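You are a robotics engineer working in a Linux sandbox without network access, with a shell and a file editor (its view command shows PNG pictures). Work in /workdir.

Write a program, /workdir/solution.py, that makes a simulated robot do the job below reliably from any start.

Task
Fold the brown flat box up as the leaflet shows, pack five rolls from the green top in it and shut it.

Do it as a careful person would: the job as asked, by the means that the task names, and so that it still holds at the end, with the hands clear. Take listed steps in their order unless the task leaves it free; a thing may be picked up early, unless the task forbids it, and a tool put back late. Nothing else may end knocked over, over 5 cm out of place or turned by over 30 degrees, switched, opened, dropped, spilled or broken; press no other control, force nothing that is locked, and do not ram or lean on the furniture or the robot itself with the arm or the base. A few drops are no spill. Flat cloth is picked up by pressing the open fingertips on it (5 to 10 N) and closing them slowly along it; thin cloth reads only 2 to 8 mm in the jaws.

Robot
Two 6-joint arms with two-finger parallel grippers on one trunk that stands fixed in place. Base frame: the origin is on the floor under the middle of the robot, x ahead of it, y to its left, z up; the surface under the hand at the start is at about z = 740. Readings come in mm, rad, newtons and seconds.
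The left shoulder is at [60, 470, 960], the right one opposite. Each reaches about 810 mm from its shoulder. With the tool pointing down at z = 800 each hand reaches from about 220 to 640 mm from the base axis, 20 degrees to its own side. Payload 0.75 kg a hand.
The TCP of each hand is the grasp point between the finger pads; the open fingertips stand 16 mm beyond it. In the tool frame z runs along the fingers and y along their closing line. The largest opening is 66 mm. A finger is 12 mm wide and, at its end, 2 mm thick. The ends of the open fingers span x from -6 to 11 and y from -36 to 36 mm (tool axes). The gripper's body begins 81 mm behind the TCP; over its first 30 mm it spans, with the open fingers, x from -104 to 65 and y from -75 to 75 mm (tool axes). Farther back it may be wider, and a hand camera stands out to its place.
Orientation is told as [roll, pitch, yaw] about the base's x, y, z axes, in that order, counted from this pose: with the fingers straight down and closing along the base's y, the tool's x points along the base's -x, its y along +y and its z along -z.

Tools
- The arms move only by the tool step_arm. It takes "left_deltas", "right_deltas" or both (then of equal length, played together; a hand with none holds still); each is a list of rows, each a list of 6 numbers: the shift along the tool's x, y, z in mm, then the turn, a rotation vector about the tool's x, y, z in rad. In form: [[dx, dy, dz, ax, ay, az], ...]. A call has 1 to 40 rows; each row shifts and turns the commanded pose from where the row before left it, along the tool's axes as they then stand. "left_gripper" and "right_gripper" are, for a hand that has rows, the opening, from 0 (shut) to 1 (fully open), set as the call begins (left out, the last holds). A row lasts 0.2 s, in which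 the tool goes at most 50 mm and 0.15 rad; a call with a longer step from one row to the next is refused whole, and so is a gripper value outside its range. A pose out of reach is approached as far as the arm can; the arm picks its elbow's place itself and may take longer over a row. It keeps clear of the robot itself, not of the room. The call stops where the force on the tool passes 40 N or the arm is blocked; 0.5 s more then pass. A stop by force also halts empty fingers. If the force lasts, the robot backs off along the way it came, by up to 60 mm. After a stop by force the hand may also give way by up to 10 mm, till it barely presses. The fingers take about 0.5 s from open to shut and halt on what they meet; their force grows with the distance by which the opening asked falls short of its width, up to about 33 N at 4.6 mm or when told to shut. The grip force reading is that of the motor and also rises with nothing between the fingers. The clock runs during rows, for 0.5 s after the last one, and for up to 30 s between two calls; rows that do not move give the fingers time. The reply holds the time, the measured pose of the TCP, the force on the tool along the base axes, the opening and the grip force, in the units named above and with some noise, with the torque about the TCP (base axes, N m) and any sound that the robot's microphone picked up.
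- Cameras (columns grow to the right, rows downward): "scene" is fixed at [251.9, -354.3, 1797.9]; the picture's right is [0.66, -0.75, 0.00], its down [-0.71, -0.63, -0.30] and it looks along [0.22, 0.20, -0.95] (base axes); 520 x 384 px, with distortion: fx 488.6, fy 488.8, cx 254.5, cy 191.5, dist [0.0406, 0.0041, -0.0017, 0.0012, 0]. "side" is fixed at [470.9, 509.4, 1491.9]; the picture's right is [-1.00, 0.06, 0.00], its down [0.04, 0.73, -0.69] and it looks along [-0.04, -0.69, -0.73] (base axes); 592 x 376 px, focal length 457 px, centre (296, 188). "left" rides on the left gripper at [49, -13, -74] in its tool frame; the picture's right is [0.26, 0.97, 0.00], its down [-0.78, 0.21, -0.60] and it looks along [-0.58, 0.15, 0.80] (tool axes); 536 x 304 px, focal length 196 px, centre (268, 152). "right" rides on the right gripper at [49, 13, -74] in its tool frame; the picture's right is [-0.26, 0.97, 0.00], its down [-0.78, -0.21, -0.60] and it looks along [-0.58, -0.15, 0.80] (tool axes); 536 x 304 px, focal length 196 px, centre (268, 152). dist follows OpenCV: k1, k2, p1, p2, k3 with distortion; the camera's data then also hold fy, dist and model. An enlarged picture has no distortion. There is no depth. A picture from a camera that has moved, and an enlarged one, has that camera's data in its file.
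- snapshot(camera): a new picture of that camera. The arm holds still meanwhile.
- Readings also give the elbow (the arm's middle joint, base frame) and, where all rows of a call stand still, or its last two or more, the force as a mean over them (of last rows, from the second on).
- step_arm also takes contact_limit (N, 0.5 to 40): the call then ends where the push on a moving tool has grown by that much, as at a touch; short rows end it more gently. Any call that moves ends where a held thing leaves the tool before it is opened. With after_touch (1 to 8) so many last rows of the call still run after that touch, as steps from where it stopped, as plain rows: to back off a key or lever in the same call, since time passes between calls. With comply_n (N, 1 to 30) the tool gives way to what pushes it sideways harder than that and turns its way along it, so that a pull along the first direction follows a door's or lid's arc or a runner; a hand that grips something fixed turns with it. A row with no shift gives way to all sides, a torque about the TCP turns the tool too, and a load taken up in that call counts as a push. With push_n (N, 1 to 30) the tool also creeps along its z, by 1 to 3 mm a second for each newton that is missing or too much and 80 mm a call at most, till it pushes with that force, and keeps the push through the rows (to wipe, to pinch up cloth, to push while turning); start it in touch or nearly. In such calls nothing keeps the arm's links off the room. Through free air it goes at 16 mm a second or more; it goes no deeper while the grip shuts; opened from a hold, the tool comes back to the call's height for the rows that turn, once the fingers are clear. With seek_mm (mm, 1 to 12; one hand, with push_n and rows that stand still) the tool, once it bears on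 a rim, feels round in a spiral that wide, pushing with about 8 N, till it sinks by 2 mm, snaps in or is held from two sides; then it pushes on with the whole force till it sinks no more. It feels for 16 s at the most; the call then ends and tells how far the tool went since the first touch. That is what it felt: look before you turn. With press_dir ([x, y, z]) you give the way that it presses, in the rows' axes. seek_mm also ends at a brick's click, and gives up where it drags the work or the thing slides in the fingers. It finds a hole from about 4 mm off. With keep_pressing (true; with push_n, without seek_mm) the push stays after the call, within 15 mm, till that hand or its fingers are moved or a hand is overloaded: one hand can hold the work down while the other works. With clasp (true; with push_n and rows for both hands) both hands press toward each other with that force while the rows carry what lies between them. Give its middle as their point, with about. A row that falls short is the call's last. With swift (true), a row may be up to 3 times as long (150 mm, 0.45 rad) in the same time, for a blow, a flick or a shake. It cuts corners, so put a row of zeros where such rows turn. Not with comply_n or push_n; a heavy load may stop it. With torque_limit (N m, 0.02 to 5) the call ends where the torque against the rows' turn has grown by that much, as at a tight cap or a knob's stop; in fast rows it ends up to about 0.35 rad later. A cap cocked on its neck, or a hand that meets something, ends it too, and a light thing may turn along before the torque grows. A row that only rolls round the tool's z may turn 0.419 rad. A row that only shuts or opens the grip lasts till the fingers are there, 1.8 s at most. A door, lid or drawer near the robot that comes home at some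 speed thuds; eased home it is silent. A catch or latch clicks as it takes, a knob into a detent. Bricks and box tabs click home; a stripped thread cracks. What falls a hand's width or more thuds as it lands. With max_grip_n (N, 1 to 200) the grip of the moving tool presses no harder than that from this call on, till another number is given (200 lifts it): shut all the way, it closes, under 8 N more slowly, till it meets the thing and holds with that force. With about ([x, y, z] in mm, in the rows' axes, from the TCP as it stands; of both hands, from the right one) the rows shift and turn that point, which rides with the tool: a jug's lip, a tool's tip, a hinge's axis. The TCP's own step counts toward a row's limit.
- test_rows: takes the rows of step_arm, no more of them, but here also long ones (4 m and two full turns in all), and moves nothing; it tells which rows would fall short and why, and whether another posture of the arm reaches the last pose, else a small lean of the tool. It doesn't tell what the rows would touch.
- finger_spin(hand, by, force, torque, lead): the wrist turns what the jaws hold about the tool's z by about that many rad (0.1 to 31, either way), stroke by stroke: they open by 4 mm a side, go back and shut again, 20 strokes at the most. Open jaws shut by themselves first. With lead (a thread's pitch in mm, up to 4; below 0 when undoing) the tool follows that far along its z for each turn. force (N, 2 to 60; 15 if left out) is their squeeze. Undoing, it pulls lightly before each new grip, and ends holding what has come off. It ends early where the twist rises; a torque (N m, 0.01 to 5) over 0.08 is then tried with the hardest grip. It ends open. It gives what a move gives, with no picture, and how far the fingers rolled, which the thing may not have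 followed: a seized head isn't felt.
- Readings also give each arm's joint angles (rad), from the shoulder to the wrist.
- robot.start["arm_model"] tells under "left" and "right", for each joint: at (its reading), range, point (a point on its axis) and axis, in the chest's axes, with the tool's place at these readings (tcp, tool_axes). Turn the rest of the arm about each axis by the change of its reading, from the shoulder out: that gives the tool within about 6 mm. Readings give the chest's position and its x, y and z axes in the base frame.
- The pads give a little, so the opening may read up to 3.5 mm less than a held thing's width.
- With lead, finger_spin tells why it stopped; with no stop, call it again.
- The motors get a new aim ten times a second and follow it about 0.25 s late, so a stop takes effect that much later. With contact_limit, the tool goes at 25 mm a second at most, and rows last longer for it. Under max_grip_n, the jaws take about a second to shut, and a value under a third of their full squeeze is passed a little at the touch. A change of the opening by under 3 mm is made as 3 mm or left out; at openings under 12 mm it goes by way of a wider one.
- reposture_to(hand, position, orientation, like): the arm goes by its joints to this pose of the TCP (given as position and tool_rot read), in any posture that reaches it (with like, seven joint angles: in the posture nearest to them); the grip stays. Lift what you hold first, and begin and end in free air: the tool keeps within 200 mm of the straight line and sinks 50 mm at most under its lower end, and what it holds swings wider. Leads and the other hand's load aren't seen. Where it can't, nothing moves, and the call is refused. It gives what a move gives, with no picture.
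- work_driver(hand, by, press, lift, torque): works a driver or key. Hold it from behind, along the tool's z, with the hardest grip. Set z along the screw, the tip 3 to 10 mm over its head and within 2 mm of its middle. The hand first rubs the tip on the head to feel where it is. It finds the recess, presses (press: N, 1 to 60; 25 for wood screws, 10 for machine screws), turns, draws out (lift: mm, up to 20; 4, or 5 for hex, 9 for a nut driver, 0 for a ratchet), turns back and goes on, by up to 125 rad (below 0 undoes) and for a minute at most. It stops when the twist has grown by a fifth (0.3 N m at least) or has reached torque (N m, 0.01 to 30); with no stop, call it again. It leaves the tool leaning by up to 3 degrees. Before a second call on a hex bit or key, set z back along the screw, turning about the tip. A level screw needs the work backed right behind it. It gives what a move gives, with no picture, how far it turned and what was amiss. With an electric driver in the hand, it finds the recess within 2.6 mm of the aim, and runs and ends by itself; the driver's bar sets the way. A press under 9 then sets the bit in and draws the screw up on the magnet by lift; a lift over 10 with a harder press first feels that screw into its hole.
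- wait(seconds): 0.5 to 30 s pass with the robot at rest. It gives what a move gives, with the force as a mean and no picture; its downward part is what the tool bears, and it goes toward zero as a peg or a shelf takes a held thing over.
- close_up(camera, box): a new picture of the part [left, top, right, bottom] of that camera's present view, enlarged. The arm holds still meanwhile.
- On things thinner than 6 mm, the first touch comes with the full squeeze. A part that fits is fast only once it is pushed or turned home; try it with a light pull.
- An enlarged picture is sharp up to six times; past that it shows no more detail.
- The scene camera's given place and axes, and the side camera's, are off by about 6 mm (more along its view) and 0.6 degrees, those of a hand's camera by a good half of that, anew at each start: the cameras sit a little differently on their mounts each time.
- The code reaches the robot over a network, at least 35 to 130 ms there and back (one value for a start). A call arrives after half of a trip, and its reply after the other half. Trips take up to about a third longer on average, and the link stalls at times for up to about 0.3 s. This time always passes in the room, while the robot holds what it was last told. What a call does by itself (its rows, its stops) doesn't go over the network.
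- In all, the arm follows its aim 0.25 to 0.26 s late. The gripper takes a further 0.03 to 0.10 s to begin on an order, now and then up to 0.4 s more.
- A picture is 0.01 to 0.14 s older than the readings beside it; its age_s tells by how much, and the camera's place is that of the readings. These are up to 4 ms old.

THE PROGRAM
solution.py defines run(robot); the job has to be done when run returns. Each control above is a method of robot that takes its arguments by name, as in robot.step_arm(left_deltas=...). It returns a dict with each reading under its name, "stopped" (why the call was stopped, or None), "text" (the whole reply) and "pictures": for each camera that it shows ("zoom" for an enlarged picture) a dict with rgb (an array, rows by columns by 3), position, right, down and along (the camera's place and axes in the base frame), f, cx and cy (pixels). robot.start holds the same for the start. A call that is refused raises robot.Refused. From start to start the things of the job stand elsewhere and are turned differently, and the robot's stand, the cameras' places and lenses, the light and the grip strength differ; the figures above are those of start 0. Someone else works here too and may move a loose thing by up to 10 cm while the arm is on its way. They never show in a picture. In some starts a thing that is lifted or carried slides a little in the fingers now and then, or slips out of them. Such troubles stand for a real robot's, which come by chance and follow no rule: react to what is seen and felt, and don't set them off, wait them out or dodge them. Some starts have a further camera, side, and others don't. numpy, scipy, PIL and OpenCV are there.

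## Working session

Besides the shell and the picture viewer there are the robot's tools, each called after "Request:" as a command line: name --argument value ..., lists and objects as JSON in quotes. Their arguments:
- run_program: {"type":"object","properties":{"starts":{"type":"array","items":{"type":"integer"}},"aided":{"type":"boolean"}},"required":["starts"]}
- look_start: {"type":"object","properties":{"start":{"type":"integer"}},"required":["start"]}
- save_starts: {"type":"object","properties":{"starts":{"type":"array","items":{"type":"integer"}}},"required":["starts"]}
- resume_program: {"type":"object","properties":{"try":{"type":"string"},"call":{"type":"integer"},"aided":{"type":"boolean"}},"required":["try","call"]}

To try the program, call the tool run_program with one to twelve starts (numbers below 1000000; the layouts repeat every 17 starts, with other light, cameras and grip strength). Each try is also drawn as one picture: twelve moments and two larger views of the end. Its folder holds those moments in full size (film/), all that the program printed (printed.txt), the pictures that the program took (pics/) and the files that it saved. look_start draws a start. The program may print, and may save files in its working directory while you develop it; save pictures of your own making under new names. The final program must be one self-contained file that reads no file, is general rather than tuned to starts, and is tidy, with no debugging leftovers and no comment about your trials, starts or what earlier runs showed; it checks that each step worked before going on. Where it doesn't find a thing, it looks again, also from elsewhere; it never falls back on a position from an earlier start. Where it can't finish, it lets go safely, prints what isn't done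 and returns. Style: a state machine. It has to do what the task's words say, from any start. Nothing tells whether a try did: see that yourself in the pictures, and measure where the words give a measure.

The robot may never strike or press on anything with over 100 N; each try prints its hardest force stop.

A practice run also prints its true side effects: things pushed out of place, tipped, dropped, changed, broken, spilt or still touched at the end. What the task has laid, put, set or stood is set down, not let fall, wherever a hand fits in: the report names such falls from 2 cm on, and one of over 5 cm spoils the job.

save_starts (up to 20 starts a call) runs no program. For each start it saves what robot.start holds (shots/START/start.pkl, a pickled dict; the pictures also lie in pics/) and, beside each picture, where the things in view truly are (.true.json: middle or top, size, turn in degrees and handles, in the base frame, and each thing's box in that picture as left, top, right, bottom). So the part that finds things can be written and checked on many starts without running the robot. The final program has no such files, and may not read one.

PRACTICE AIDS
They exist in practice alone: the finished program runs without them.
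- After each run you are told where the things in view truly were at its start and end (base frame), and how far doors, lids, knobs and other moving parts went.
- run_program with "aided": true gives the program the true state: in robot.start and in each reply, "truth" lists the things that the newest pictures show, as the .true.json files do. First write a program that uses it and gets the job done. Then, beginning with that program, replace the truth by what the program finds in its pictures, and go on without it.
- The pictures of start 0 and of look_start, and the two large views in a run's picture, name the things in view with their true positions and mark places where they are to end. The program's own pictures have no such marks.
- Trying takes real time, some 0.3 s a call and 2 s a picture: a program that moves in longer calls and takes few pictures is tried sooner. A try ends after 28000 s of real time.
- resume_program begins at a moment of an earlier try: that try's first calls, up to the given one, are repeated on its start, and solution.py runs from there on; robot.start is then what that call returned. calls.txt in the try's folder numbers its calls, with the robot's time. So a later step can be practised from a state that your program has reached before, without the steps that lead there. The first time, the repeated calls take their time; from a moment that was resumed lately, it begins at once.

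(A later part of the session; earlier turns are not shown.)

Request:
run_program --starts '[436,437,438,439,440,441,442,443,444,445,446,447]' --aided true

```text
start 436: the program ran to its end; ended at 1435 s after 936 calls; force stops 1, the hardest at 42 N; side effects: none; picture: runs/169_start436/film.png
truly, at the start (base frame, mm): brown flat box middle [411.0, -333.0, 741.0], turned -154.0 degrees; roll middle [450.0, 52.0, 750.0], turned 51.0 degrees; brown flat box inside top [411.0, -335.0, 743.0], turned -154.0 degrees; roll middle [335.0, 18.0, 750.0], turned -39.0 degrees; roll middle [332.0, -74.0, 750.0], turned -115.0 degrees; roll middle [564.0, -101.0, 750.0], turned 132.0 degrees; roll middle [453.0, -73.0, 750.0], turned 11.0 degrees; brown flat box inner wall middle [338.0, -182.0, 741.0], turned to -0.0 degrees (shut 90.0, open 0.0); brown flat box wall top middle [351.0, -208.0, 741.0], turned to -0.0 degrees (shut 90.0, open 0.0); brown flat box left front ear middle [484.0, -179.0, 741.0], turned to -0.0 degrees (shut 90.0, open 0.0); brown flat box front wall middle [364.0, -235.0, 741.0], turned to -0.0 degrees (shut 90.0, open 0.0); brown flat box back wall middle [457.0, -431.0, 741.0], turned to -0.0 degrees (shut 90.0, open 0.0); brown flat box left side middle [531.0, -275.0, 741.0], turned to 0.0 degrees (shut 90.0, open 0.0); brown flat box right side middle [291.0, -390.0, 741.0], turned to 0.0 degrees (shut 90.0, open 0.0); brown flat box left back ear middle [577.0, -373.0, 741.0], turned to 0.0 degrees (shut 90.0, open 0.0); brown flat box right front ear middle [244.0, -293.0, 741.0], turned to -0.0 degrees (shut 90.0, open 0.0)
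truly, at the end (base frame, mm): brown flat box middle [396.0, 42.0, 741.0], turned -179.0 degrees; roll middle [444.0, -2.0, 753.0], turned 12.0 degrees; brown flat box inside top [397.0, 41.0, 743.0], turned -179.0 degrees; roll middle [349.0, -3.0, 753.0], turned -45.0 degrees; roll middle [444.0, 80.0, 753.0], turned -143.0 degrees; roll middle [347.0, 75.0, 753.0], turned -23.0 degrees; roll middle [400.0, 38.0, 753.0], turned -156.0 degrees; pin rest middle [445.0, 475.0, 750.0], turned -90.0 degrees; brown flat box wall top middle [395.0, 121.0, 795.0], turned to 86.5 degrees (shut 90.0, open 0.0); brown flat box right front ear middle [318.0, 120.0, 768.0], turned to 89.6 degrees (shut 90.0, open 0.0); brown flat box front wall middle [395.0, 124.0, 768.0], turned to 89.5 degrees (shut 90.0, open 0.0); brown flat box inner wall middle [395.0, 117.0, 769.0], turned to 92.7 degrees (shut 90.0, open 0.0); brown flat box lid flap middle [396.0, 112.0, 771.0], turned to 86.9 degrees (shut 90.0, open 0.0); brown flat box left front ear middle [473.0, 122.0, 768.0], turned to 89.6 degrees (shut 90.0, open 0.0); brown flat box right side middle [290.0, 41.0, 768.0], turned to 89.4 degrees (shut 90.0, open 0.0)
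truly, parts that move: brown flat box inner wall turns from 90 (shut) to 0 (open) degrees: -0 at the start, -1.6 to 111.2 on the way, 92.7 at the end; brown flat box wall top turns from 90 (shut) to 0 (open) degrees: -0 at the start, -0.1 to 98.4 on the way, 86.5 at the end; brown flat box left front ear turns from 90 (shut) to 0 (open) degrees: -0 at the start, -11.5 to 168 on the way, 89.6 at the end; brown flat box front wall turns from 90 (shut) to 0 (open) degrees: -0 at the start, -0.3 to 90.8 on the way, 89.5 at the end; brown flat box back wall turns from 90 (shut) to 0 (open) degrees: -0 at the start, -0.4 to 90.5 on the way, 87.5 at the end; brown flat box left side turns from 90 (shut) to 0 (open) degrees: 0 at the start, 0 to 140.1 on the way, 89.2 at the end; brown flat box right side turns from 90 (shut) to 0 (open) degrees: 0 at the start, 0 to 141.5 on the way, 89.4 at the end; brown flat box left back ear turns from 90 (shut) to 0 (open) degrees: 0 at the start, -11.5 to 172 on the way, 89.4 at the end

start 437: the program ran to its end; ended at 1392 s after 898 calls; force stops 0; side effects: none; picture: runs/169_start437/film.png
truly, at the start (base frame, mm): brown flat box middle [404.0, -219.0, 741.0], turned 168.0 degrees; roll middle [339.0, 84.0, 750.0], turned -14.0 degrees; brown flat box inside top [404.0, -221.0, 743.0], turned 168.0 degrees; roll middle [298.0, -11.0, 750.0], turned -103.0 degrees; roll middle [433.0, 36.0, 750.0], turned 9.0 degrees; roll middle [454.0, 170.0, 750.0], turned 45.0 degrees; roll middle [556.0, 2.0, 750.0], turned 101.0 degrees; brown flat box front wall middle [426.0, -113.0, 741.0], turned to -0.0 degrees (shut 90.0, open 0.0); brown flat box right side middle [274.0, -193.0, 741.0], turned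 to 0.0 degrees (shut 90.0, open 0.0); brown flat box wall top middle [432.0, -84.0, 741.0], turned to -0.0 degrees (shut 90.0, open 0.0); brown flat box right front ear middle [296.0, -87.0, 741.0], turned to -0.0 degrees (shut 90.0, open 0.0); brown flat box inner wall middle [438.0, -55.0, 741.0], turned to -0.0 degrees (shut 90.0, open 0.0); brown flat box back wall middle [383.0, -325.0, 741.0], turned to -0.0 degrees (shut 90.0, open 0.0); brown flat box right back ear middle [253.0, -298.0, 741.0], turned to 0.0 degrees (shut 90.0, open 0.0); brown flat box left side middle [535.0, -246.0, 741.0], turned to 0.0 degrees (shut 90.0, open 0.0); brown flat box left front ear middle [556.0, -141.0, 741.0], turned to -0.0 degrees (shut 90.0, open 0.0)
truly, at the end (base frame, mm): brown flat box middle [392.0, 16.0, 741.0], turned 180.0 degrees; roll middle [391.0, 12.0, 753.0], turned 35.0 degrees; brown flat box inside top [392.0, 15.0, 743.0], turned 180.0 degrees; roll middle [343.0, -27.0, 753.0], turned -34.0 degrees; roll middle [441.0, 52.0, 753.0], turned -133.0 degrees; roll middle [343.0, 54.0, 753.0], turned 103.0 degrees; roll middle [437.0, -27.0, 753.0], turned -11.0 degrees; hinge pin middle [388.0, 572.0, 759.0], turned -90.0 degrees; hinge pin middle [426.0, 572.0, 759.0], turned -90.0 degrees; hinge pin middle [464.0, 572.0, 759.0], turned -90.0 degrees; pin rest middle [445.0, 575.0, 750.0], turned -90.0 degrees; hinge pin middle [502.0, 572.0, 759.0], turned -90.0 degrees; brown flat box wall top middle [392.0, 95.0, 795.0], turned to 86.8 degrees (shut 90.0, open 0.0); brown flat box right front ear middle [315.0, 95.0, 768.0], turned to 89.6 degrees (shut 90.0, open 0.0); brown flat box front wall middle [392.0, 98.0, 768.0], turned to 89.5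 degrees (shut 90.0, open 0.0); brown flat box inner wall middle [392.0, 91.0, 769.0], turned to 92.4 degrees (shut 90.0, open 0.0)
truly, parts that move: brown flat box front wall turns from 90 (shut) to 0 (open) degrees: -0 at the start, -1.2 to 91.1 on the way, 89.5 at the end; brown flat box right side turns from 90 (shut) to 0 (open) degrees: 0 at the start, 0 to 139.8 on the way, 89.6 at the end; brown flat box wall top turns from 90 (shut) to 0 (open) degrees: -0 at the start, -0.1 to 98.2 on the way, 86.8 at the end; brown flat box right front ear turns from 90 (shut) to 0 (open) degrees: -0 at the start, -11 to 167.6 on the way, 89.6 at the end; brown flat box inner wall turns from 90 (shut) to 0 (open) degrees: -0 at the start, -1.5 to 110.8 on the way, 92.4 at the end; brown flat box back wall turns from 90 (shut) to 0 (open) degrees: -0 at the start, -1.4 to 90.5 on the way, 87.2 at the end; brown flat box right back ear turns from 90 (shut) to 0 (open) degrees: 0 at the start, -10.9 to 168.8 on the way, 89.4 at the end; brown flat box left side turns from 90 (shut) to 0 (open) degrees: 0 at the start, 0 to 136.8 on the way, 89.4 at the end

start 438: the program ran to its end; ended at 1371 s after 896 calls; force stops 1, the hardest at 42 N; side effects: none; picture: runs/169_start438/film.png
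truly, at the start (base frame, mm): brown flat box middle [479.0, -197.0, 741.0], turned 167.0 degrees; roll middle [503.0, 81.0, 750.0], turned 87.0 degrees; brown flat box inside top [478.0, -199.0, 743.0], turned 167.0 degrees; roll middle [321.0, 63.0, 750.0], turned -100.0 degrees; roll middle [521.0, 210.0, 750.0], turned 50.0 degrees; roll middle [374.0, 164.0, 750.0], turned -63.0 degrees; roll middle [406.0, 54.0, 750.0], turned 21.0 degrees; brown flat box right side middle [349.0, -168.0, 741.0], turned to 0.0 degrees (shut 90.0, open 0.0); brown flat box right front ear middle [372.0, -63.0, 741.0], turned to -0.0 degrees (shut 90.0, open 0.0); brown flat box right back ear middle [325.0, -273.0, 741.0], turned to 0.0 degrees (shut 90.0, open 0.0); brown flat box front wall middle [502.0, -92.0, 741.0], turned to -0.0 degrees (shut 90.0, open 0.0); brown flat box wall top middle [509.0, -63.0, 741.0], turned to -0.0 degrees (shut 90.0, open 0.0); brown flat box back wall middle [455.0, -303.0, 741.0], turned to -0.0 degrees (shut 90.0, open 0.0); brown flat box inner wall middle [515.0, -34.0, 741.0], turned to -0.0 degrees (shut 90.0, open 0.0); brown flat box left side middle [609.0, -227.0, 741.0], turned to 0.0 degrees (shut 90.0, open 0.0); brown flat box right lid wing middle [312.0, -380.0, 741.0], turned to 0.0 degrees (shut 90.0, open 0.0)
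truly, at the end (base frame, mm): brown flat box middle [403.0, 54.0, 741.0], turned 180.0 degrees; roll middle [355.0, 87.0, 753.0], turned -106.0 degrees; brown flat box inside top [403.0, 53.0, 743.0], turned 180.0 degrees; roll middle [452.0, 9.0, 753.0], turned 34.0 degrees; roll middle [452.0, 89.0, 753.0], turned -133.0 degrees; roll middle [357.0, 9.0, 753.0], turned -15.0 degrees; roll middle [406.0, 49.0, 753.0], turned 76.0 degrees; hinge pin middle [389.0, 622.0, 759.0], turned -90.0 degrees; hinge pin middle [427.0, 622.0, 759.0], turned -90.0 degrees; hinge pin middle [465.0, 622.0, 759.0], turned -90.0 degrees; pin rest middle [445.0, 625.0, 750.0], turned -90.0 degrees; hinge pin middle [503.0, 622.0, 759.0], turned -90.0 degrees; brown flat box wall top middle [403.0, 133.0, 795.0], turned to 88.2 degrees (shut 90.0, open 0.0); brown flat box right front ear middle [326.0, 133.0, 768.0], turned to 89.6 degrees (shut 90.0, open 0.0); brown flat box front wall middle [403.0, 136.0, 768.0], turned to 89.5 degrees (shut 90.0, open 0.0); brown flat box inner wall middle [403.0, 129.0, 769.0], turned to 91.1 degrees (shut 90.0, open 0.0)
truly, parts that move: brown flat box right side turns from 90 (shut) to 0 (open) degrees: 0 at the start, 0 to 139.3 on the way, 89.5 at the end; brown flat box right front ear turns from 90 (shut) to 0 (open) degrees: -0 at the start, -7.5 to 164.4 on the way, 89.6 at the end; brown flat box right back ear turns from 90 (shut) to 0 (open) degrees: 0 at the start, -7.5 to 169.2 on the way, 89.5 at the end; brown flat box front wall turns from 90 (shut) to 0 (open) degrees: -0 at the start, -0.2 to 90.6 on the way, 89.5 at the end; brown flat box wall top turns from 90 (shut) to 0 (open) degrees: -0 at the start, -0.1 to 98.5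 on the way, 88.2 at the end; brown flat box back wall turns from 90 (shut) to 0 (open) degrees: -0 at the start, -0.7 to 90.5 on the way, 88.2 at the end; brown flat box inner wall turns from 90 (shut) to 0 (open) degrees: -0 at the start, -1.2 to 111 on the way, 91.1 at the end; brown flat box left side turns from 90 (shut) to 0 (open) degrees: 0 at the start, 0 to 139.7 on the way, 89.3 at the end

start 439: the program ran to its end; ended at 1378 s after 840 calls; force stops 0; side effects: none; picture: runs/169_start439/film.png
truly, at the start (base frame, mm): brown flat box middle [433.0, -153.0, 741.0], turned 178.0 degrees; roll middle [395.0, 122.0, 750.0], turned -10.0 degrees; brown flat box inside top [433.0, -155.0, 743.0], turned 178.0 degrees; roll middle [313.0, 135.0, 750.0], turned -79.0 degrees; roll middle [551.0, 141.0, 750.0], turned 119.0 degrees; roll middle [476.0, 226.0, 750.0], turned 94.0 degrees; roll middle [362.0, 245.0, 750.0], turned -70.0 degrees; brown flat box right front ear middle [305.0, -41.0, 741.0], turned to -0.0 degrees (shut 90.0, open 0.0); brown flat box right side middle [300.0, -148.0, 741.0], turned to 0.0 degrees (shut 90.0, open 0.0); brown flat box inner wall middle [440.0, 14.0, 741.0], turned to -0.0 degrees (shut 90.0, open 0.0); brown flat box front wall middle [437.0, -45.0, 741.0], turned to -0.0 degrees (shut 90.0, open 0.0); brown flat box wall top middle [439.0, -15.0, 741.0], turned to -0.0 degrees (shut 90.0, open 0.0); brown flat box right back ear middle [296.0, -255.0, 741.0], turned to 0.0 degrees (shut 90.0, open 0.0); brown flat box back wall middle [429.0, -262.0, 741.0], turned to -0.0 degrees (shut 90.0, open 0.0); brown flat box left front ear middle [570.0, -51.0, 741.0], turned to -0.0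 degrees (shut 90.0, open 0.0); brown flat box right lid wing middle [302.0, -363.0, 741.0], turned to 0.0 degrees (shut 90.0, open 0.0)
truly, at the end (base frame, mm): brown flat box middle [398.0, 49.0, 741.0], turned -180.0 degrees; roll middle [441.0, 84.0, 753.0], turned 65.0 degrees; brown flat box inside top [398.0, 47.0, 743.0], turned -180.0 degrees; roll middle [349.0, 6.0, 753.0], turned -111.0 degrees; roll middle [398.0, 42.0, 753.0], turned 40.0 degrees; roll middle [445.0, 5.0, 753.0], turned 35.0 degrees; roll middle [348.0, 85.0, 753.0], turned -121.0 degrees; hinge pin middle [389.0, 672.0, 759.0], turned -90.0 degrees; hinge pin middle [427.0, 672.0, 759.0], turned -90.0 degrees; hinge pin middle [465.0, 672.0, 759.0], turned -90.0 degrees; brown flat box wall top middle [398.0, 127.0, 795.0], turned to 88.7 degrees (shut 90.0, open 0.0); brown flat box right front ear middle [320.0, 127.0, 768.0], turned to 89.6 degrees (shut 90.0, open 0.0); pin rest middle [445.0, 675.0, 750.0], turned -90.0 degrees; brown flat box front wall middle [398.0, 130.0, 768.0], turned to 89.5 degrees (shut 90.0, open 0.0); hinge pin middle [503.0, 672.0, 759.0], turned -90.0 degrees; brown flat box inner wall middle [398.0, 123.0, 769.0], turned to 90.6 degrees (shut 90.0, open 0.0)
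truly, parts that move: brown flat box right front ear turns from 90 (shut) to 0 (open) degrees: -0 at the start, -14.1 to 168.6 on the way, 89.6 at the end; brown flat box right side turns from 90 (shut) to 0 (open) degrees: 0 at the start, 0 to 141.4 on the way, 89.5 at the end; brown flat box inner wall turns from 90 (shut) to 0 (open) degrees: -0 at the start, -1.5 to 110.3 on the way, 90.6 at the end; brown flat box front wall turns from 90 (shut) to 0 (open) degrees: -0 at the start, -0.6 to 90.9 on the way, 89.5 at the end; brown flat box wall top turns from 90 (shut) to 0 (open) degrees: -0 at the start, -0.1 to 98.4 on the way, 88.7 at the end; brown flat box right back ear turns from 90 (shut) to 0 (open) degrees: 0 at the start, -14.1 to 171.4 on the way, 89.5 at the end; brown flat box back wall turns from 90 (shut) to 0 (open) degrees: -0 at the start, -0.4 to 90.5 on the way, 87.5 at the end; brown flat box left front ear turns from 90 (shut) to 0 (open) degrees: -0 at the start, -19.5 to 170.9 on the way, 89.6 at the end

start 440: the program ran to its end; ended at 1438 s after 951 calls; force stops 1, the hardest at 40 N; side effects: none; picture: runs/169_start440/film.png
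truly, at the start (base frame, mm): brown flat box middle [447.0, -162.0, 741.0], turned 175.0 degrees; roll middle [390.0, 80.0, 750.0], turned 10.0 degrees; brown flat box inside top [447.0, -164.0, 743.0], turned 175.0 degrees; roll middle [491.0, 111.0, 750.0], turned 85.0 degrees; roll middle [490.0, 195.0, 750.0], turned 30.0 degrees; roll middle [272.0, 44.0, 750.0], turned -88.0 degrees; roll middle [274.0, 173.0, 750.0], turned -52.0 degrees; brown flat box right side middle [314.0, -151.0, 741.0], turned to 0.0 degrees (shut 90.0, open 0.0); brown flat box front wall middle [455.0, -54.0, 741.0], turned to -0.0 degrees (shut 90.0, open 0.0); brown flat box right front ear middle [323.0, -44.0, 741.0], turned to -0.0 degrees (shut 90.0, open 0.0); brown flat box wall top middle [458.0, -24.0, 741.0], turned to -0.0 degrees (shut 90.0, open 0.0); brown flat box inner wall middle [460.0, 5.0, 741.0], turned to -0.0 degrees (shut 90.0, open 0.0); brown flat box back wall middle [438.0, -270.0, 741.0], turned to -0.0 degrees (shut 90.0, open 0.0); brown flat box right back ear middle [305.0, -259.0, 741.0], turned to 0.0 degrees (shut 90.0, open 0.0); brown flat box left side middle [579.0, -173.0, 741.0], turned to 0.0 degrees (shut 90.0, open 0.0); brown flat box left front ear middle [588.0, -66.0, 741.0], turned to -0.0 degrees (shut 90.0, open 0.0)
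truly, at the end (base frame, mm): brown flat box middle [391.0, 29.0, 741.0], turned -180.0 degrees; roll middle [440.0, -14.0, 753.0], turned 58.0 degrees; brown flat box inside top [391.0, 28.0, 743.0], turned -180.0 degrees; roll middle [394.0, 26.0, 753.0], turned 53.0 degrees; roll middle [438.0, 64.0, 753.0], turned -118.0 degrees; roll middle [344.0, -15.0, 753.0], turned -89.0 degrees; roll middle [341.0, 66.0, 753.0], turned -27.0 degrees; hinge pin middle [339.0, 622.0, 759.0], turned -90.0 degrees; hinge pin middle [377.0, 622.0, 759.0], turned -90.0 degrees; hinge pin middle [415.0, 622.0, 759.0], turned -90.0 degrees; pin rest middle [395.0, 625.0, 750.0], turned -90.0 degrees; hinge pin middle [453.0, 622.0, 759.0], turned -90.0 degrees; brown flat box wall top middle [390.0, 108.0, 795.0], turned to 85.8 degrees (shut 90.0, open 0.0); brown flat box right front ear middle [313.0, 107.0, 768.0], turned to 89.6 degrees (shut 90.0, open 0.0); brown flat box front wall middle [390.0, 111.0, 768.0], turned to 89.5 degrees (shut 90.0, open 0.0); brown flat box inner wall middle [390.0, 104.0, 769.0], turned to 93.4 degrees (shut 90.0, open 0.0)
truly, parts that move: brown flat box right side turns from 90 (shut) to 0 (open) degrees: 0 at the start, 0 to 140.3 on the way, 89.6 at the end; brown flat box front wall turns from 90 (shut) to 0 (open) degrees: -0 at the start, -0.4 to 91.5 on the way, 89.5 at the end; brown flat box right front ear turns from 90 (shut) to 0 (open) degrees: -0 at the start, -10.9 to 167.9 on the way, 89.6 at the end; brown flat box wall top turns from 90 (shut) to 0 (open) degrees: -0 at the start, -0.1 to 98.2 on the way, 85.8 at the end; brown flat box inner wall turns from 90 (shut) to 0 (open) degrees: -0 at the start, -1.5 to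 109.5 on the way, 93.4 at the end; brown flat box back wall turns from 90 (shut) to 0 (open) degrees: -0 at the start, -0.3 to 90.5 on the way, 87.6 at the end; brown flat box right back ear turns from 90 (shut) to 0 (open) degrees: 0 at the start, -11 to 168 on the way, 89.4 at the end; brown flat box left side turns from 90 (shut) to 0 (open) degrees: 0 at the start, 0 to 140.7 on the way, 89.6 at the end

start 441: the program ran to its end; ended at 1786 s after 1145 calls; force stops 4, the hardest at 41 N; side effects: band box lid is still touched; picture: runs/169_start441/film.png
truly, at the start (base frame, mm): brown flat box middle [516.0, -298.0, 741.0], turned 171.0 degrees; roll middle [463.0, 67.0, 750.0], turned 26.0 degrees; brown flat box inside top [516.0, -300.0, 743.0], turned 171.0 degrees; roll middle [454.0, -17.0, 750.0], turned 19.0 degrees; roll middle [366.0, -48.0, 750.0], turned -107.0 degrees; roll middle [370.0, 103.0, 750.0], turned -11.0 degrees; roll middle [561.0, 12.0, 750.0], turned 140.0 degrees; brown flat box right side middle [385.0, -277.0, 741.0], turned to 0.0 degrees (shut 90.0, open 0.0); brown flat box right back ear middle [368.0, -383.0, 741.0], turned to 0.0 degrees (shut 90.0, open 0.0); brown flat box right front ear middle [402.0, -171.0, 741.0], turned to -0.0 degrees (shut 90.0, open 0.0); brown flat box back wall middle [499.0, -405.0, 741.0], turned to -0.0 degrees (shut 90.0, open 0.0); brown flat box front wall middle [533.0, -191.0, 741.0], turned to -0.0 degrees (shut 90.0, open 0.0); brown flat box right lid wing middle [361.0, -490.0, 741.0], turned to 0.0 degrees (shut 90.0, open 0.0); brown flat box wall top middle [538.0, -161.0, 741.0], turned to -0.0 degrees (shut 90.0, open 0.0); brown flat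 box inner wall middle [543.0, -132.0, 741.0], turned to -0.0 degrees (shut 90.0, open 0.0); brown flat box lid middle [483.0, -506.0, 741.0], turned to 0.0 degrees (shut 90.0, open 0.0)
truly, at the end (base frame, mm): brown flat box middle [417.0, 56.0, 741.0], turned -179.0 degrees; roll middle [368.0, 93.0, 753.0], turned -17.0 degrees; brown flat box inside top [417.0, 54.0, 743.0], turned -179.0 degrees; roll middle [470.0, 15.0, 753.0], turned -38.0 degrees; roll middle [367.0, 13.0, 753.0], turned 84.0 degrees; roll middle [464.0, 102.0, 753.0], turned -20.0 degrees; roll middle [417.0, 55.0, 753.0], turned -52.0 degrees; brown flat box wall top middle [415.0, 135.0, 795.0], turned to 85.3 degrees (shut 90.0, open 0.0); brown flat box lid flap middle [415.0, 126.0, 786.0], turned to 90.7 degrees (shut 90.0, open 0.0); brown flat box inner wall middle [415.0, 131.0, 769.0], turned to 93.9 degrees (shut 90.0, open 0.0); brown flat box front wall middle [415.0, 138.0, 768.0], turned to 89.5 degrees (shut 90.0, open 0.0); brown flat box lid middle [417.0, 48.0, 801.0], turned to 87.8 degrees (shut 90.0, open 0.0); brown flat box right front ear middle [338.0, 133.0, 768.0], turned to 89.6 degrees (shut 90.0, open 0.0); brown flat box left front ear middle [492.0, 136.0, 768.0], turned to 89.6 degrees (shut 90.0, open 0.0); brown flat box right lid wing middle [315.0, 51.0, 781.0], turned to 90.2 degrees (shut 90.0, open 0.0); brown flat box left lid wing middle [519.0, 55.0, 781.0], turned to 89.9 degrees (shut 90.0, open 0.0)
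truly, parts that move: brown flat box right side turns from 90 (shut) to 0 (open) degrees: 0 at the start, 0 to 141.9 on the way, 90.4 at the end; brown flat box right back ear turns from 90 (shut) to 0 (open) degrees: 0 at the start, -15.1 to 171.3 on the way, 89.5 at the end; brown flat box right front ear turns from 90 (shut) to 0 (open) degrees: -0 at the start, -15.1 to 172 on the way, 89.6 at the end; brown flat box back wall turns from 90 (shut) to 0 (open) degrees: -0 at the start, -0.2 to 90.5 on the way, 87.2 at the end; brown flat box front wall turns from 90 (shut) to 0 (open) degrees: -0 at the start, -0.7 to 90.7 on the way, 89.5 at the end; brown flat box right lid wing turns from 90 (shut) to 0 (open) degrees: 0 at the start, 0 to 166.5 on the way, 90.2 at the end; brown flat box wall top turns from 90 (shut) to 0 (open) degrees: -0 at the start, -0.1 to 98.6 on the way, 85.3 at the end; brown flat box inner wall turns from 90 (shut) to 0 (open) degrees: -0 at the start, -1.4 to 110.5 on the way, 93.9 at the end

start 442: the program ran to its end; ended at 1386 s after 878 calls; force stops 0; side effects: none; picture: runs/169_start442/film.png
truly, at the start (base frame, mm): brown flat box middle [449.0, -232.0, 741.0], turned -158.0 degrees; roll middle [477.0, 123.0, 750.0], turned 84.0 degrees; brown flat box inside top [450.0, -234.0, 743.0], turned -158.0 degrees; roll middle [327.0, 9.0, 750.0], turned -101.0 degrees; roll middle [566.0, 121.0, 750.0], turned 94.0 degrees; roll middle [440.0, 27.0, 750.0], turned 35.0 degrees; roll middle [355.0, 140.0, 750.0], turned -27.0 degrees; brown flat box right front ear middle [285.0, -182.0, 741.0], turned to -0.0 degrees (shut 90.0, open 0.0); brown flat box right side middle [325.0, -282.0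, 741.0], turned to 0.0 degrees (shut 90.0, open 0.0); brown flat box front wall middle [409.0, -132.0, 741.0], turned to -0.0 degrees (shut 90.0, open 0.0); brown flat box wall top middle [398.0, -104.0, 741.0], turned to -0.0 degrees (shut 90.0, open 0.0); brown flat box inner wall middle [387.0, -77.0, 741.0], turned to -0.0 degrees (shut 90.0, open 0.0); brown flat box right back ear middle [365.0, -381.0, 741.0], turned to 0.0 degrees (shut 90.0, open 0.0); brown flat box back wall middle [489.0, -333.0, 741.0], turned to -0.0 degrees (shut 90.0, open 0.0); brown flat box left front ear middle [532.0, -83.0, 741.0], turned to -0.0 degrees (shut 90.0, open 0.0); brown flat box left side middle [573.0, -183.0, 741.0], turned to 0.0 degrees (shut 90.0, open 0.0)
truly, at the end (base frame, mm): brown flat box middle [401.0, 65.0, 741.0], turned 180.0 degrees; roll middle [353.0, 103.0, 753.0], turned -65.0 degrees; brown flat box inside top [401.0, 63.0, 743.0], turned 180.0 degrees; roll middle [449.0, 100.0, 753.0], turned 35.0 degrees; roll middle [355.0, 23.0, 753.0], turned 42.0 degrees; roll middle [448.0, 21.0, 753.0], turned -6.0 degrees; roll middle [396.0, 62.0, 753.0], turned -46.0 degrees; hinge pin middle [426.0, 572.0, 759.0], turned -90.0 degrees; hinge pin middle [464.0, 572.0, 759.0], turned -90.0 degrees; pin rest middle [445.0, 575.0, 750.0], turned -90.0 degrees; hinge pin middle [502.0, 572.0, 759.0], turned -90.0 degrees; brown flat box wall top middle [402.0, 143.0, 795.0], turned to 86.1 degrees (shut 90.0, open 0.0); brown flat box right front ear middle [324.0, 143.0, 768.0], turned to 89.6 degrees (shut 90.0, open 0.0); brown flat box front wall middle [402.0, 146.0, 768.0], turned to 89.5 degrees (shut 90.0, open 0.0); brown flat box inner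 wall middle [402.0, 139.0, 769.0], turned to 93.1 degrees (shut 90.0, open 0.0); brown flat box lid flap middle [402.0, 135.0, 770.0], turned to 86.6 degrees (shut 90.0, open 0.0)
truly, parts that move: brown flat box right front ear turns from 90 (shut) to 0 (open) degrees: -0 at the start, -13 to 165.8 on the way, 89.6 at the end; brown flat box right side turns from 90 (shut) to 0 (open) degrees: 0 at the start, 0 to 140.9 on the way, 89.4 at the end; brown flat box front wall turns from 90 (shut) to 0 (open) degrees: -0 at the start, -1 to 90.6 on the way, 89.5 at the end; brown flat box wall top turns from 90 (shut) to 0 (open) degrees: -0 at the start, -0.1 to 98.5 on the way, 86.1 at the end; brown flat box inner wall turns from 90 (shut) to 0 (open) degrees: -0 at the start, -1.3 to 110 on the way, 93.1 at the end; brown flat box right back ear turns from 90 (shut) to 0 (open) degrees: 0 at the start, -13 to 171.2 on the way, 89.4 at the end; brown flat box back wall turns from 90 (shut) to 0 (open) degrees: -0 at the start, -0.4 to 90.5 on the way, 87.2 at the end; brown flat box left front ear turns from 90 (shut) to 0 (open) degrees: -0 at the start, -10.5 to 170.9 on the way, 89.6 at the end

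start 443: the program ran to its end; ended at 1545 s after 981 calls; force stops 2, the hardest at 40 N; side effects: none; picture: runs/169_start443/film.png
truly, at the start (base frame, mm): brown flat box middle [531.0, -317.0, 741.0], turned 179.0 degrees; roll middle [351.0, 13.0, 750.0], turned -102.0 degrees; brown flat box inside top [531.0, -319.0, 743.0], turned 179.0 degrees; roll middle [556.0, 134.0, 750.0], turned 54.0 degrees; roll middle [578.0, -17.0, 750.0], turned 122.0 degrees; roll middle [490.0, -44.0, 750.0], turned -22.0 degrees; roll middle [433.0, 121.0, 750.0], turned -58.0 degrees; brown flat box right side middle [398.0, -314.0, 741.0], turned to 0.0 degrees (shut 90.0, open 0.0); brown flat box right back ear middle [396.0, -422.0, 741.0], turned to 0.0 degrees (shut 90.0, open 0.0); brown flat box right front ear middle [401.0, -207.0, 741.0], turned to -0.0 degrees (shut 90.0, open 0.0); brown flat box back wall middle [529.0, -425.0, 741.0], turned to -0.0 degrees (shut 90.0, open 0.0); brown flat box front wall middle [534.0, -209.0, 741.0], turned to -0.0 degrees (shut 90.0, open 0.0); brown flat box wall top middle [534.0, -179.0, 741.0], turned to -0.0 degrees (shut 90.0, open 0.0); brown flat box right lid wing middle [405.0, -529.0, 741.0], turned to 0.0 degrees (shut 90.0, open 0.0); brown flat box inner wall middle [535.0, -150.0, 741.0], turned to -0.0 degrees (shut 90.0, open 0.0); brown flat box lid middle [527.0, -528.0, 741.0], turned to 0.0 degrees (shut 90.0, open 0.0)
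truly, at the end (base frame, mm): brown flat box middle [401.0, 68.0, 741.0], turned -179.0 degrees; roll middle [351.0, 102.0, 753.0], turned 2.0 degrees; brown flat box inside top [401.0, 66.0, 743.0], turned -179.0 degrees; roll middle [447.0, 105.0, 753.0], turned -104.0 degrees; roll middle [449.0, 23.0, 753.0], turned -135.0 degrees; roll middle [352.0, 24.0, 753.0], turned 105.0 degrees; roll middle [399.0, 66.0, 753.0], turned 51.0 degrees; hinge pin middle [439.0, 572.0, 759.0], turned -90.0 degrees; hinge pin middle [477.0, 572.0, 759.0], turned -90.0 degrees; hinge pin middle [515.0, 572.0, 759.0], turned -90.0 degrees; pin rest middle [495.0, 575.0, 750.0], turned -90.0 degrees; brown flat box wall top middle [399.0, 146.0, 795.0], turned to 87.7 degrees (shut 90.0, open 0.0); brown flat box right front ear middle [322.0, 144.0, 768.0], turned to 89.6 degrees (shut 90.0, open 0.0); brown flat box front wall middle [399.0, 150.0, 768.0], turned to 89.5 degrees (shut 90.0, open 0.0); brown flat box inner wall middle [399.0, 142.0, 769.0], turned to 91.6 degrees (shut 90.0, open 0.0); brown flat box lid flap middle [399.0, 138.0, 767.0], turned to 85.9 degrees (shut 90.0, open 0.0)
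truly, parts that move: brown flat box right side turns from 90 (shut) to 0 (open) degrees: 0 at the start, 0 to 139.2 on the way, 89.6 at the end; brown flat box right back ear turns from 90 (shut) to 0 (open) degrees: 0 at the start, -9.3 to 171.9 on the way, 89.5 at the end; brown flat box right front ear turns from 90 (shut) to 0 (open) degrees: -0 at the start, -9.4 to 166.5 on the way, 89.6 at the end; brown flat box back wall turns from 90 (shut) to 0 (open) degrees: -0 at the start, -0.2 to 90.5 on the way, 87.6 at the end; brown flat box front wall turns from 90 (shut) to 0 (open) degrees: -0 at the start, -0.6 to 90.6 on the way, 89.5 at the end; brown flat box wall top turns from 90 (shut) to 0 (open) degrees: -0 at the start, -0.1 to 98.5 on the way, 87.7 at the end; brown flat box right lid wing turns from 90 (shut) to 0 (open) degrees: 0 at the start, 0 to 166.1 on the way, 93.6 at the end; brown flat box inner wall turns from 90 (shut) to 0 (open) degrees: -0 at the start, -1.4 to 109.8 on the way, 91.6 at the end

start 444: the program ran to its end; ended at 1376 s after 873 calls; force stops 0; side effects: none; picture: runs/169_start444/film.png
truly, at the start (base frame, mm): brown flat box middle [435.0, -249.0, 741.0], turned 179.0 degrees; roll middle [347.0, 76.0, 750.0], turned -33.0 degrees; brown flat box inside top [435.0, -250.0, 743.0], turned 179.0 degrees; roll middle [310.0, -24.0, 750.0], turned -65.0 degrees; roll middle [440.0, -20.0, 750.0], turned 10.0 degrees; roll middle [447.0, 82.0, 750.0], turned 29.0 degrees; roll middle [556.0, 22.0, 750.0], turned 82.0 degrees; brown flat box front wall middle [437.0, -140.0, 741.0], turned to -0.0 degrees (shut 90.0, open 0.0); brown flat box right front ear middle [304.0, -139.0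, 741.0], turned to -0.0 degrees (shut 90.0, open 0.0); brown flat box right side middle [302.0, -246.0, 741.0], turned to 0.0 degrees (shut 90.0, open 0.0); brown flat box wall top middle [438.0, -111.0, 741.0], turned to -0.0 degrees (shut 90.0, open 0.0); brown flat box inner wall middle [438.0, -81.0, 741.0], turned to -0.0 degrees (shut 90.0, open 0.0); brown flat box back wall middle [433.0, -357.0, 741.0], turned to -0.0 degrees (shut 90.0, open 0.0); brown flat box right back ear middle [300.0, -354.0, 741.0], turned to 0.0 degrees (shut 90.0, open 0.0); brown flat box left front ear middle [570.0, -144.0, 741.0], turned to -0.0 degrees (shut 90.0, open 0.0); brown flat box left side middle [568.0, -251.0, 741.0], turned to 0.0 degrees (shut 90.0, open 0.0)
truly, at the end (base frame, mm): brown flat box middle [406.0, 29.0, 741.0], turned -179.0 degrees; roll middle [454.0, 68.0, 753.0], turned -69.0 degrees; brown flat box inside top [406.0, 27.0, 743.0], turned -179.0 degrees; roll middle [360.0, -15.0, 753.0], turned 50.0 degrees; roll middle [356.0, 62.0, 753.0], turned -28.0 degrees; roll middle [402.0, 25.0, 753.0], turned 17.0 degrees; roll middle [454.0, -13.0, 753.0], turned -33.0 degrees; hinge pin middle [389.0, 522.0, 759.0], turned -90.0 degrees; hinge pin middle [427.0, 522.0, 759.0], turned -90.0 degrees; hinge pin middle [465.0, 522.0, 759.0], turned -90.0 degrees; pin rest middle [445.0, 525.0, 750.0], turned -90.0 degrees; hinge pin middle [503.0, 522.0, 759.0], turned -90.0 degrees; brown flat box wall top middle [404.0, 107.0, 795.0], turned to 86.9 degrees (shut 90.0, open 0.0); brown flat box right front ear middle [327.0, 106.0, 768.0], turned to 89.6 degrees (shut 90.0, open 0.0); brown flat box front wall middle [404.0, 111.0, 768.0],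 turned to 89.5 degrees (shut 90.0, open 0.0); brown flat box inner wall middle [404.0, 103.0, 769.0], turned to 92.3 degrees (shut 90.0, open 0.0)
truly, parts that move: brown flat box front wall turns from 90 (shut) to 0 (open) degrees: -0 at the start, -0.5 to 90.9 on the way, 89.5 at the end; brown flat box right front ear turns from 90 (shut) to 0 (open) degrees: -0 at the start, -8.2 to 168.2 on the way, 89.6 at the end; brown flat box right side turns from 90 (shut) to 0 (open) degrees: 0 at the start, 0 to 138.7 on the way, 89.5 at the end; brown flat box wall top turns from 90 (shut) to 0 (open) degrees: -0 at the start, -0.1 to 98.6 on the way, 86.9 at the end; brown flat box inner wall turns from 90 (shut) to 0 (open) degrees: -0 at the start, -1.5 to 110.5 on the way, 92.3 at the end; brown flat box back wall turns from 90 (shut) to 0 (open) degrees: -0 at the start, -0.4 to 90.5 on the way, 87.3 at the end; brown flat box right back ear turns from 90 (shut) to 0 (open) degrees: 0 at the start, -8.2 to 168.7 on the way, 89.4 at the end; brown flat box left front ear turns from 90 (shut) to 0 (open) degrees: -0 at the start, -12.7 to 172 on the way, 89.6 at the end

start 445: the program ran to its end; ended at 1498 s after 972 calls; force stops 0; side effects: none; picture: runs/169_start445/film.png
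truly, at the start (base frame, mm): brown flat box middle [439.0, -175.0, 741.0], turned -178.0 degrees; roll middle [385.0, 89.0, 750.0], turned -90.0 degrees; brown flat box inside top [439.0, -176.0, 743.0], turned -178.0 degrees; roll middle [476.0, 84.0, 750.0], turned 18.0 degrees; roll middle [625.0, 83.0, 750.0], turned 81.0 degrees; roll middle [556.0, 180.0, 750.0], turned 83.0 degrees; roll middle [418.0, 168.0, 750.0], turned -23.0 degrees; brown flat box inner wall middle [434.0, -7.0, 741.0], turned to -0.0 degrees (shut 90.0, open 0.0); brown flat box wall top middle [435.0, -36.0, 741.0], turned to -0.0 degrees (shut 90.0, open 0.0); brown flat box front wall middle [436.0, -66.0, 741.0], turned to -0.0 degrees (shut 90.0, open 0.0); brown flat box right front ear middle [303.0, -71.0, 741.0], turned to -0.0 degrees (shut 90.0, open 0.0); brown flat box right side middle [306.0, -179.0, 741.0], turned to 0.0 degrees (shut 90.0, open 0.0); brown flat box left front ear middle [569.0, -63.0, 741.0], turned to -0.0 degrees (shut 90.0, open 0.0); brown flat box right back ear middle [309.0, -286.0, 741.0], turned to 0.0 degrees (shut 90.0, open 0.0); brown flat box back wall middle [442.0, -283.0, 741.0], turned to -0.0 degrees (shut 90.0, open 0.0)
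truly, at the end (base frame, mm): brown flat box middle [402.0, 23.0, 741.0], turned -180.0 degrees; roll middle [352.0, -23.0, 753.0], turned -154.0 degrees; brown flat box inside top [402.0, 21.0, 743.0], turned -180.0 degrees; roll middle [447.0, 62.0, 753.0], turned -2.0 degrees; roll middle [400.0, 20.0, 753.0], turned 132.0 degrees; roll middle [450.0, -21.0, 753.0], turned -80.0 degrees; roll middle [353.0, 59.0, 753.0], turned 23.0 degrees; hinge pin middle [438.0, 622.0, 759.0], turned -90.0 degrees; hinge pin middle [476.0, 622.0, 759.0], turned -90.0 degrees; hinge pin middle [514.0, 622.0, 759.0], turned -90.0 degrees; pin rest middle [495.0, 625.0, 750.0], turned -90.0 degrees; hinge pin middle [552.0, 622.0, 759.0], turned -90.0 degrees; brown flat box wall top middle [402.0, 101.0, 795.0], turned to 90.0 degrees (shut 90.0, open 0.0); brown flat box right front ear middle [325.0, 101.0, 768.0], turned to 89.6 degrees (shut 90.0, open 0.0); brown flat box front wall middle [402.0, 105.0, 768.0], turned to 89.5 degrees (shut 90.0, open 0.0); brown flat box inner wall middle [402.0, 97.0, 768.0], turned to 89.2 degrees (shut 90.0, open 0.0)
truly, parts that move: brown flat box inner wall turns from 90 (shut) to 0 (open) degrees: -0 at the start, -1.6 to 108.2 on the way, 89.2 at the end; brown flat box wall top turns from 90 (shut) to 0 (open) degrees: -0 at the start, -0.1 to 98.4 on the way, 90 at the end; brown flat box front wall turns from 90 (shut) to 0 (open) degrees: -0 at the start, -0.2 to 91.3 on the way, 89.5 at the end; brown flat box right front ear turns from 90 (shut) to 0 (open) degrees: -0 at the start, -11.1 to 170.9 on the way, 89.6 at the end; brown flat box right side turns from 90 (shut) to 0 (open) degrees: 0 at the start, 0 to 140.1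 on the way, 89.6 at the end; brown flat box left front ear turns from 90 (shut) to 0 (open) degrees: -0 at the start, -7.1 to 168 on the way, 89.6 at the end; brown flat box right back ear turns from 90 (shut) to 0 (open) degrees: 0 at the start, -11.1 to 169.5 on the way, 89.5 at the end; brown flat box back wall turns from 90 (shut) to 0 (open) degrees: -0 at the start, -0.2 to 90.5 on the way, 87.6 at the end

start 446: the program ran to its end; ended at 1406 s after 910 calls; force stops 0; side effects: none; picture: runs/169_start446/film.png
truly, at the start (base frame, mm): brown flat box middle [449.0, -245.0, 741.0], turned -153.0 degrees; roll middle [291.0, 26.0, 750.0], turned -94.0 degrees; brown flat box inside top [449.0, -246.0, 743.0], turned -153.0 degrees; roll middle [322.0, 142.0, 750.0], turned -15.0 degrees; roll middle [461.0, 38.0, 750.0], turned -16.0 degrees; roll middle [487.0, 124.0, 750.0], turned 118.0 degrees; roll middle [460.0, 256.0, 750.0], turned 69.0 degrees; brown flat box inner wall middle [372.0, -96.0, 741.0], turned to -0.0 degrees (shut 90.0, open 0.0); brown flat box wall top middle [385.0, -122.0, 741.0], turned to -0.0 degrees (shut 90.0, open 0.0); brown flat box front wall middle [399.0, -148.0, 741.0], turned to -0.0 degrees (shut 90.0, open 0.0); brown flat box right front ear middle [281.0, -210.0, 741.0], turned to -0.0 degrees (shut 90.0, open 0.0); brown flat box right side middle [330.0, -305.0, 741.0], turned to 0.0 degrees (shut 90.0, open 0.0); brown flat box left front ear middle [517.0, -88.0, 741.0], turned to -0.0 degrees (shut 90.0, open 0.0); brown flat box left side middle [567.0, -184.0, 741.0], turned to 0.0 degrees (shut 90.0, open 0.0); brown flat box back wall middle [498.0, -341.0, 741.0],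 turned to -0.0 degrees (shut 90.0, open 0.0); brown flat box right back ear middle [380.0, -401.0, 741.0], turned to 0.0 degrees (shut 90.0, open 0.0)
truly, at the end (base frame, mm): brown flat box middle [401.0, 48.0, 741.0], turned 179.0 degrees; roll middle [451.0, 3.0, 753.0], turned -53.0 degrees; brown flat box inside top [401.0, 46.0, 743.0], turned 179.0 degrees; roll middle [452.0, 84.0, 753.0], turned 64.0 degrees; roll middle [354.0, 8.0, 753.0], turned -53.0 degrees; roll middle [403.0, 43.0, 753.0], turned -28.0 degrees; roll middle [355.0, 88.0, 753.0], turned 11.0 degrees; hinge pin middle [426.0, 672.0, 759.0], turned -90.0 degrees; hinge pin middle [464.0, 672.0, 759.0], turned -90.0 degrees; brown flat box wall top middle [403.0, 127.0, 795.0], turned to 87.9 degrees (shut 90.0, open 0.0); brown flat box right front ear middle [325.0, 128.0, 768.0], turned to 89.6 degrees (shut 90.0, open 0.0); pin rest middle [445.0, 675.0, 750.0], turned -90.0 degrees; brown flat box front wall middle [403.0, 130.0, 768.0], turned to 89.5 degrees (shut 90.0, open 0.0); hinge pin middle [502.0, 672.0, 759.0], turned -90.0 degrees; brown flat box inner wall middle [402.0, 123.0, 769.0], turned to 91.3 degrees (shut 90.0, open 0.0); brown flat box lid flap middle [402.0, 118.0, 766.0], turned to 85.1 degrees (shut 90.0, open 0.0)
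truly, parts that move: brown flat box inner wall turns from 90 (shut) to 0 (open) degrees: -0 at the start, -1.6 to 109.9 on the way, 91.3 at the end; brown flat box wall top turns from 90 (shut) to 0 (open) degrees: -0 at the start, -0.1 to 98.3 on the way, 87.9 at the end; brown flat box front wall turns from 90 (shut) to 0 (open) degrees: -0 at the start, -1.6 to 90.9 on the way, 89.5 at the end; brown flat box right front ear turns from 90 (shut) to 0 (open) degrees: -0 at the start, -18.9 to 165.4 on the way, 89.6 at the end; brown flat box right side turns from 90 (shut) to 0 (open) degrees: 0 at the start, 0 to 143.1 on the way, 89.7 at the end; brown flat box left front ear turns from 90 (shut) to 0 (open) degrees: -0 at the start, -12.1 to 170 on the way, 89.6 at the end; brown flat box left side turns from 90 (shut) to 0 (open) degrees: 0 at the start, 0 to 140.1 on the way, 89.4 at the end; brown flat box back wall turns from 90 (shut) to 0 (open) degrees: -0 at the start, -0.6 to 90.5 on the way, 87.7 at the end

start 447: the program ran to its end; ended at 1539 s after 968 calls; force stops 0; side effects: none; picture: runs/169_start447/film.png
truly, at the start (base frame, mm): brown flat box middle [481.0, -304.0, 741.0], turned -163.0 degrees; roll middle [437.0, -16.0, 750.0], turned 14.0 degrees; brown flat box inside top [481.0, -306.0, 743.0], turned -163.0 degrees; roll middle [361.0, -34.0, 750.0], turned -86.0 degrees; roll middle [390.0, 119.0, 750.0], turned -11.0 degrees; roll middle [506.0, 76.0, 750.0], turned 55.0 degrees; roll middle [592.0, -81.0, 750.0], turned 110.0 degrees; brown flat box right side middle [353.0, -343.0, 741.0], turned to 0.0 degrees (shut 90.0, open 0.0); brown flat box right front ear middle [322.0, -241.0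, 741.0], turned to -0.0 degrees (shut 90.0, open 0.0); brown flat box front wall middle [449.0, -201.0, 741.0], turned to -0.0 degrees (shut 90.0, open 0.0); brown flat box wall top middle [440.0, -172.0, 741.0], turned to -0.0 degrees (shut 90.0, open 0.0); brown flat box right back ear middle [385.0, -446.0, 741.0], turned to 0.0 degrees (shut 90.0, open 0.0); brown flat box inner wall middle [431.0, -144.0, 741.0], turned to -0.0 degrees (shut 90.0, open 0.0); brown flat box back wall middle [512.0, -408.0, 741.0], turned to -0.0 degrees (shut 90.0, open 0.0); brown flat box left side middle [608.0, -265.0, 741.0], turned to 0.0 degrees (shut 90.0, open 0.0); brown flat box left front ear middle [576.0, -162.0, 741.0], turned to -0.0 degrees (shut 90.0, open 0.0)
truly, at the end (base frame, mm): brown flat box middle [395.0, 58.0, 741.0], turned 180.0 degrees; roll middle [397.0, 53.0, 753.0], turned 28.0 degrees; brown flat box inside top [395.0, 56.0, 743.0], turned 180.0 degrees; roll middle [347.0, 92.0, 753.0], turned -16.0 degrees; roll middle [443.0, 14.0, 753.0], turned 152.0 degrees; roll middle [347.0, 13.0, 753.0], turned 103.0 degrees; brown flat box wall top middle [395.0, 136.0, 795.0], turned to 89.2 degrees (shut 90.0, open 0.0); brown flat box right front ear middle [318.0, 136.0, 768.0], turned to 89.6 degrees (shut 90.0, open 0.0); brown flat box front wall middle [395.0, 140.0, 768.0], turned to 89.5 degrees (shut 90.0, open 0.0); brown flat box inner wall middle [395.0, 132.0, 769.0], turned to 90.0 degrees (shut 90.0, open 0.0); brown flat box lid flap middle [395.0, 128.0, 767.0], turned to 85.5 degrees (shut 90.0, open 0.0); brown flat box left front ear middle [472.0, 136.0, 768.0], turned to 89.6 degrees (shut 90.0, open 0.0); brown flat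 box right side middle [288.0, 58.0, 768.0], turned to 89.6 degrees (shut 90.0, open 0.0); brown flat box right lid wing middle [294.0, 54.0, 771.0], turned to 92.8 degrees (shut 90.0, open 0.0); brown flat box lid middle [395.0, 51.0, 792.0], turned to 94.2 degrees (shut 90.0, open 0.0)
truly, parts that move: brown flat box right side turns from 90 (shut) to 0 (open) degrees: 0 at the start, 0 to 147.4 on the way, 89.6 at the end; brown flat box right front ear turns from 90 (shut) to 0 (open) degrees: -0 at the start, -28.9 to 171.3 on the way, 89.6 at the end; brown flat box front wall turns from 90 (shut) to 0 (open) degrees: -0 at the start, -0.6 to 92.4 on the way, 89.5 at the end; brown flat box wall top turns from 90 (shut) to 0 (open) degrees: -0 at the start, -0.1 to 98 on the way, 89.2 at the end; brown flat box right back ear turns from 90 (shut) to 0 (open) degrees: 0 at the start, -28.9 to 171.4 on the way, 89.4 at the end; brown flat box inner wall turns from 90 (shut) to 0 (open) degrees: -0 at the start, -1.6 to 110.5 on the way, 90 at the end; brown flat box back wall turns from 90 (shut) to 0 (open) degrees: -0 at the start, -0.7 to 90.5 on the way, 87.4 at the end; brown flat box left side turns from 90 (shut) to 0 (open) degrees: 0 at the start, 0 to 143 on the way, 89.5 at the end
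```

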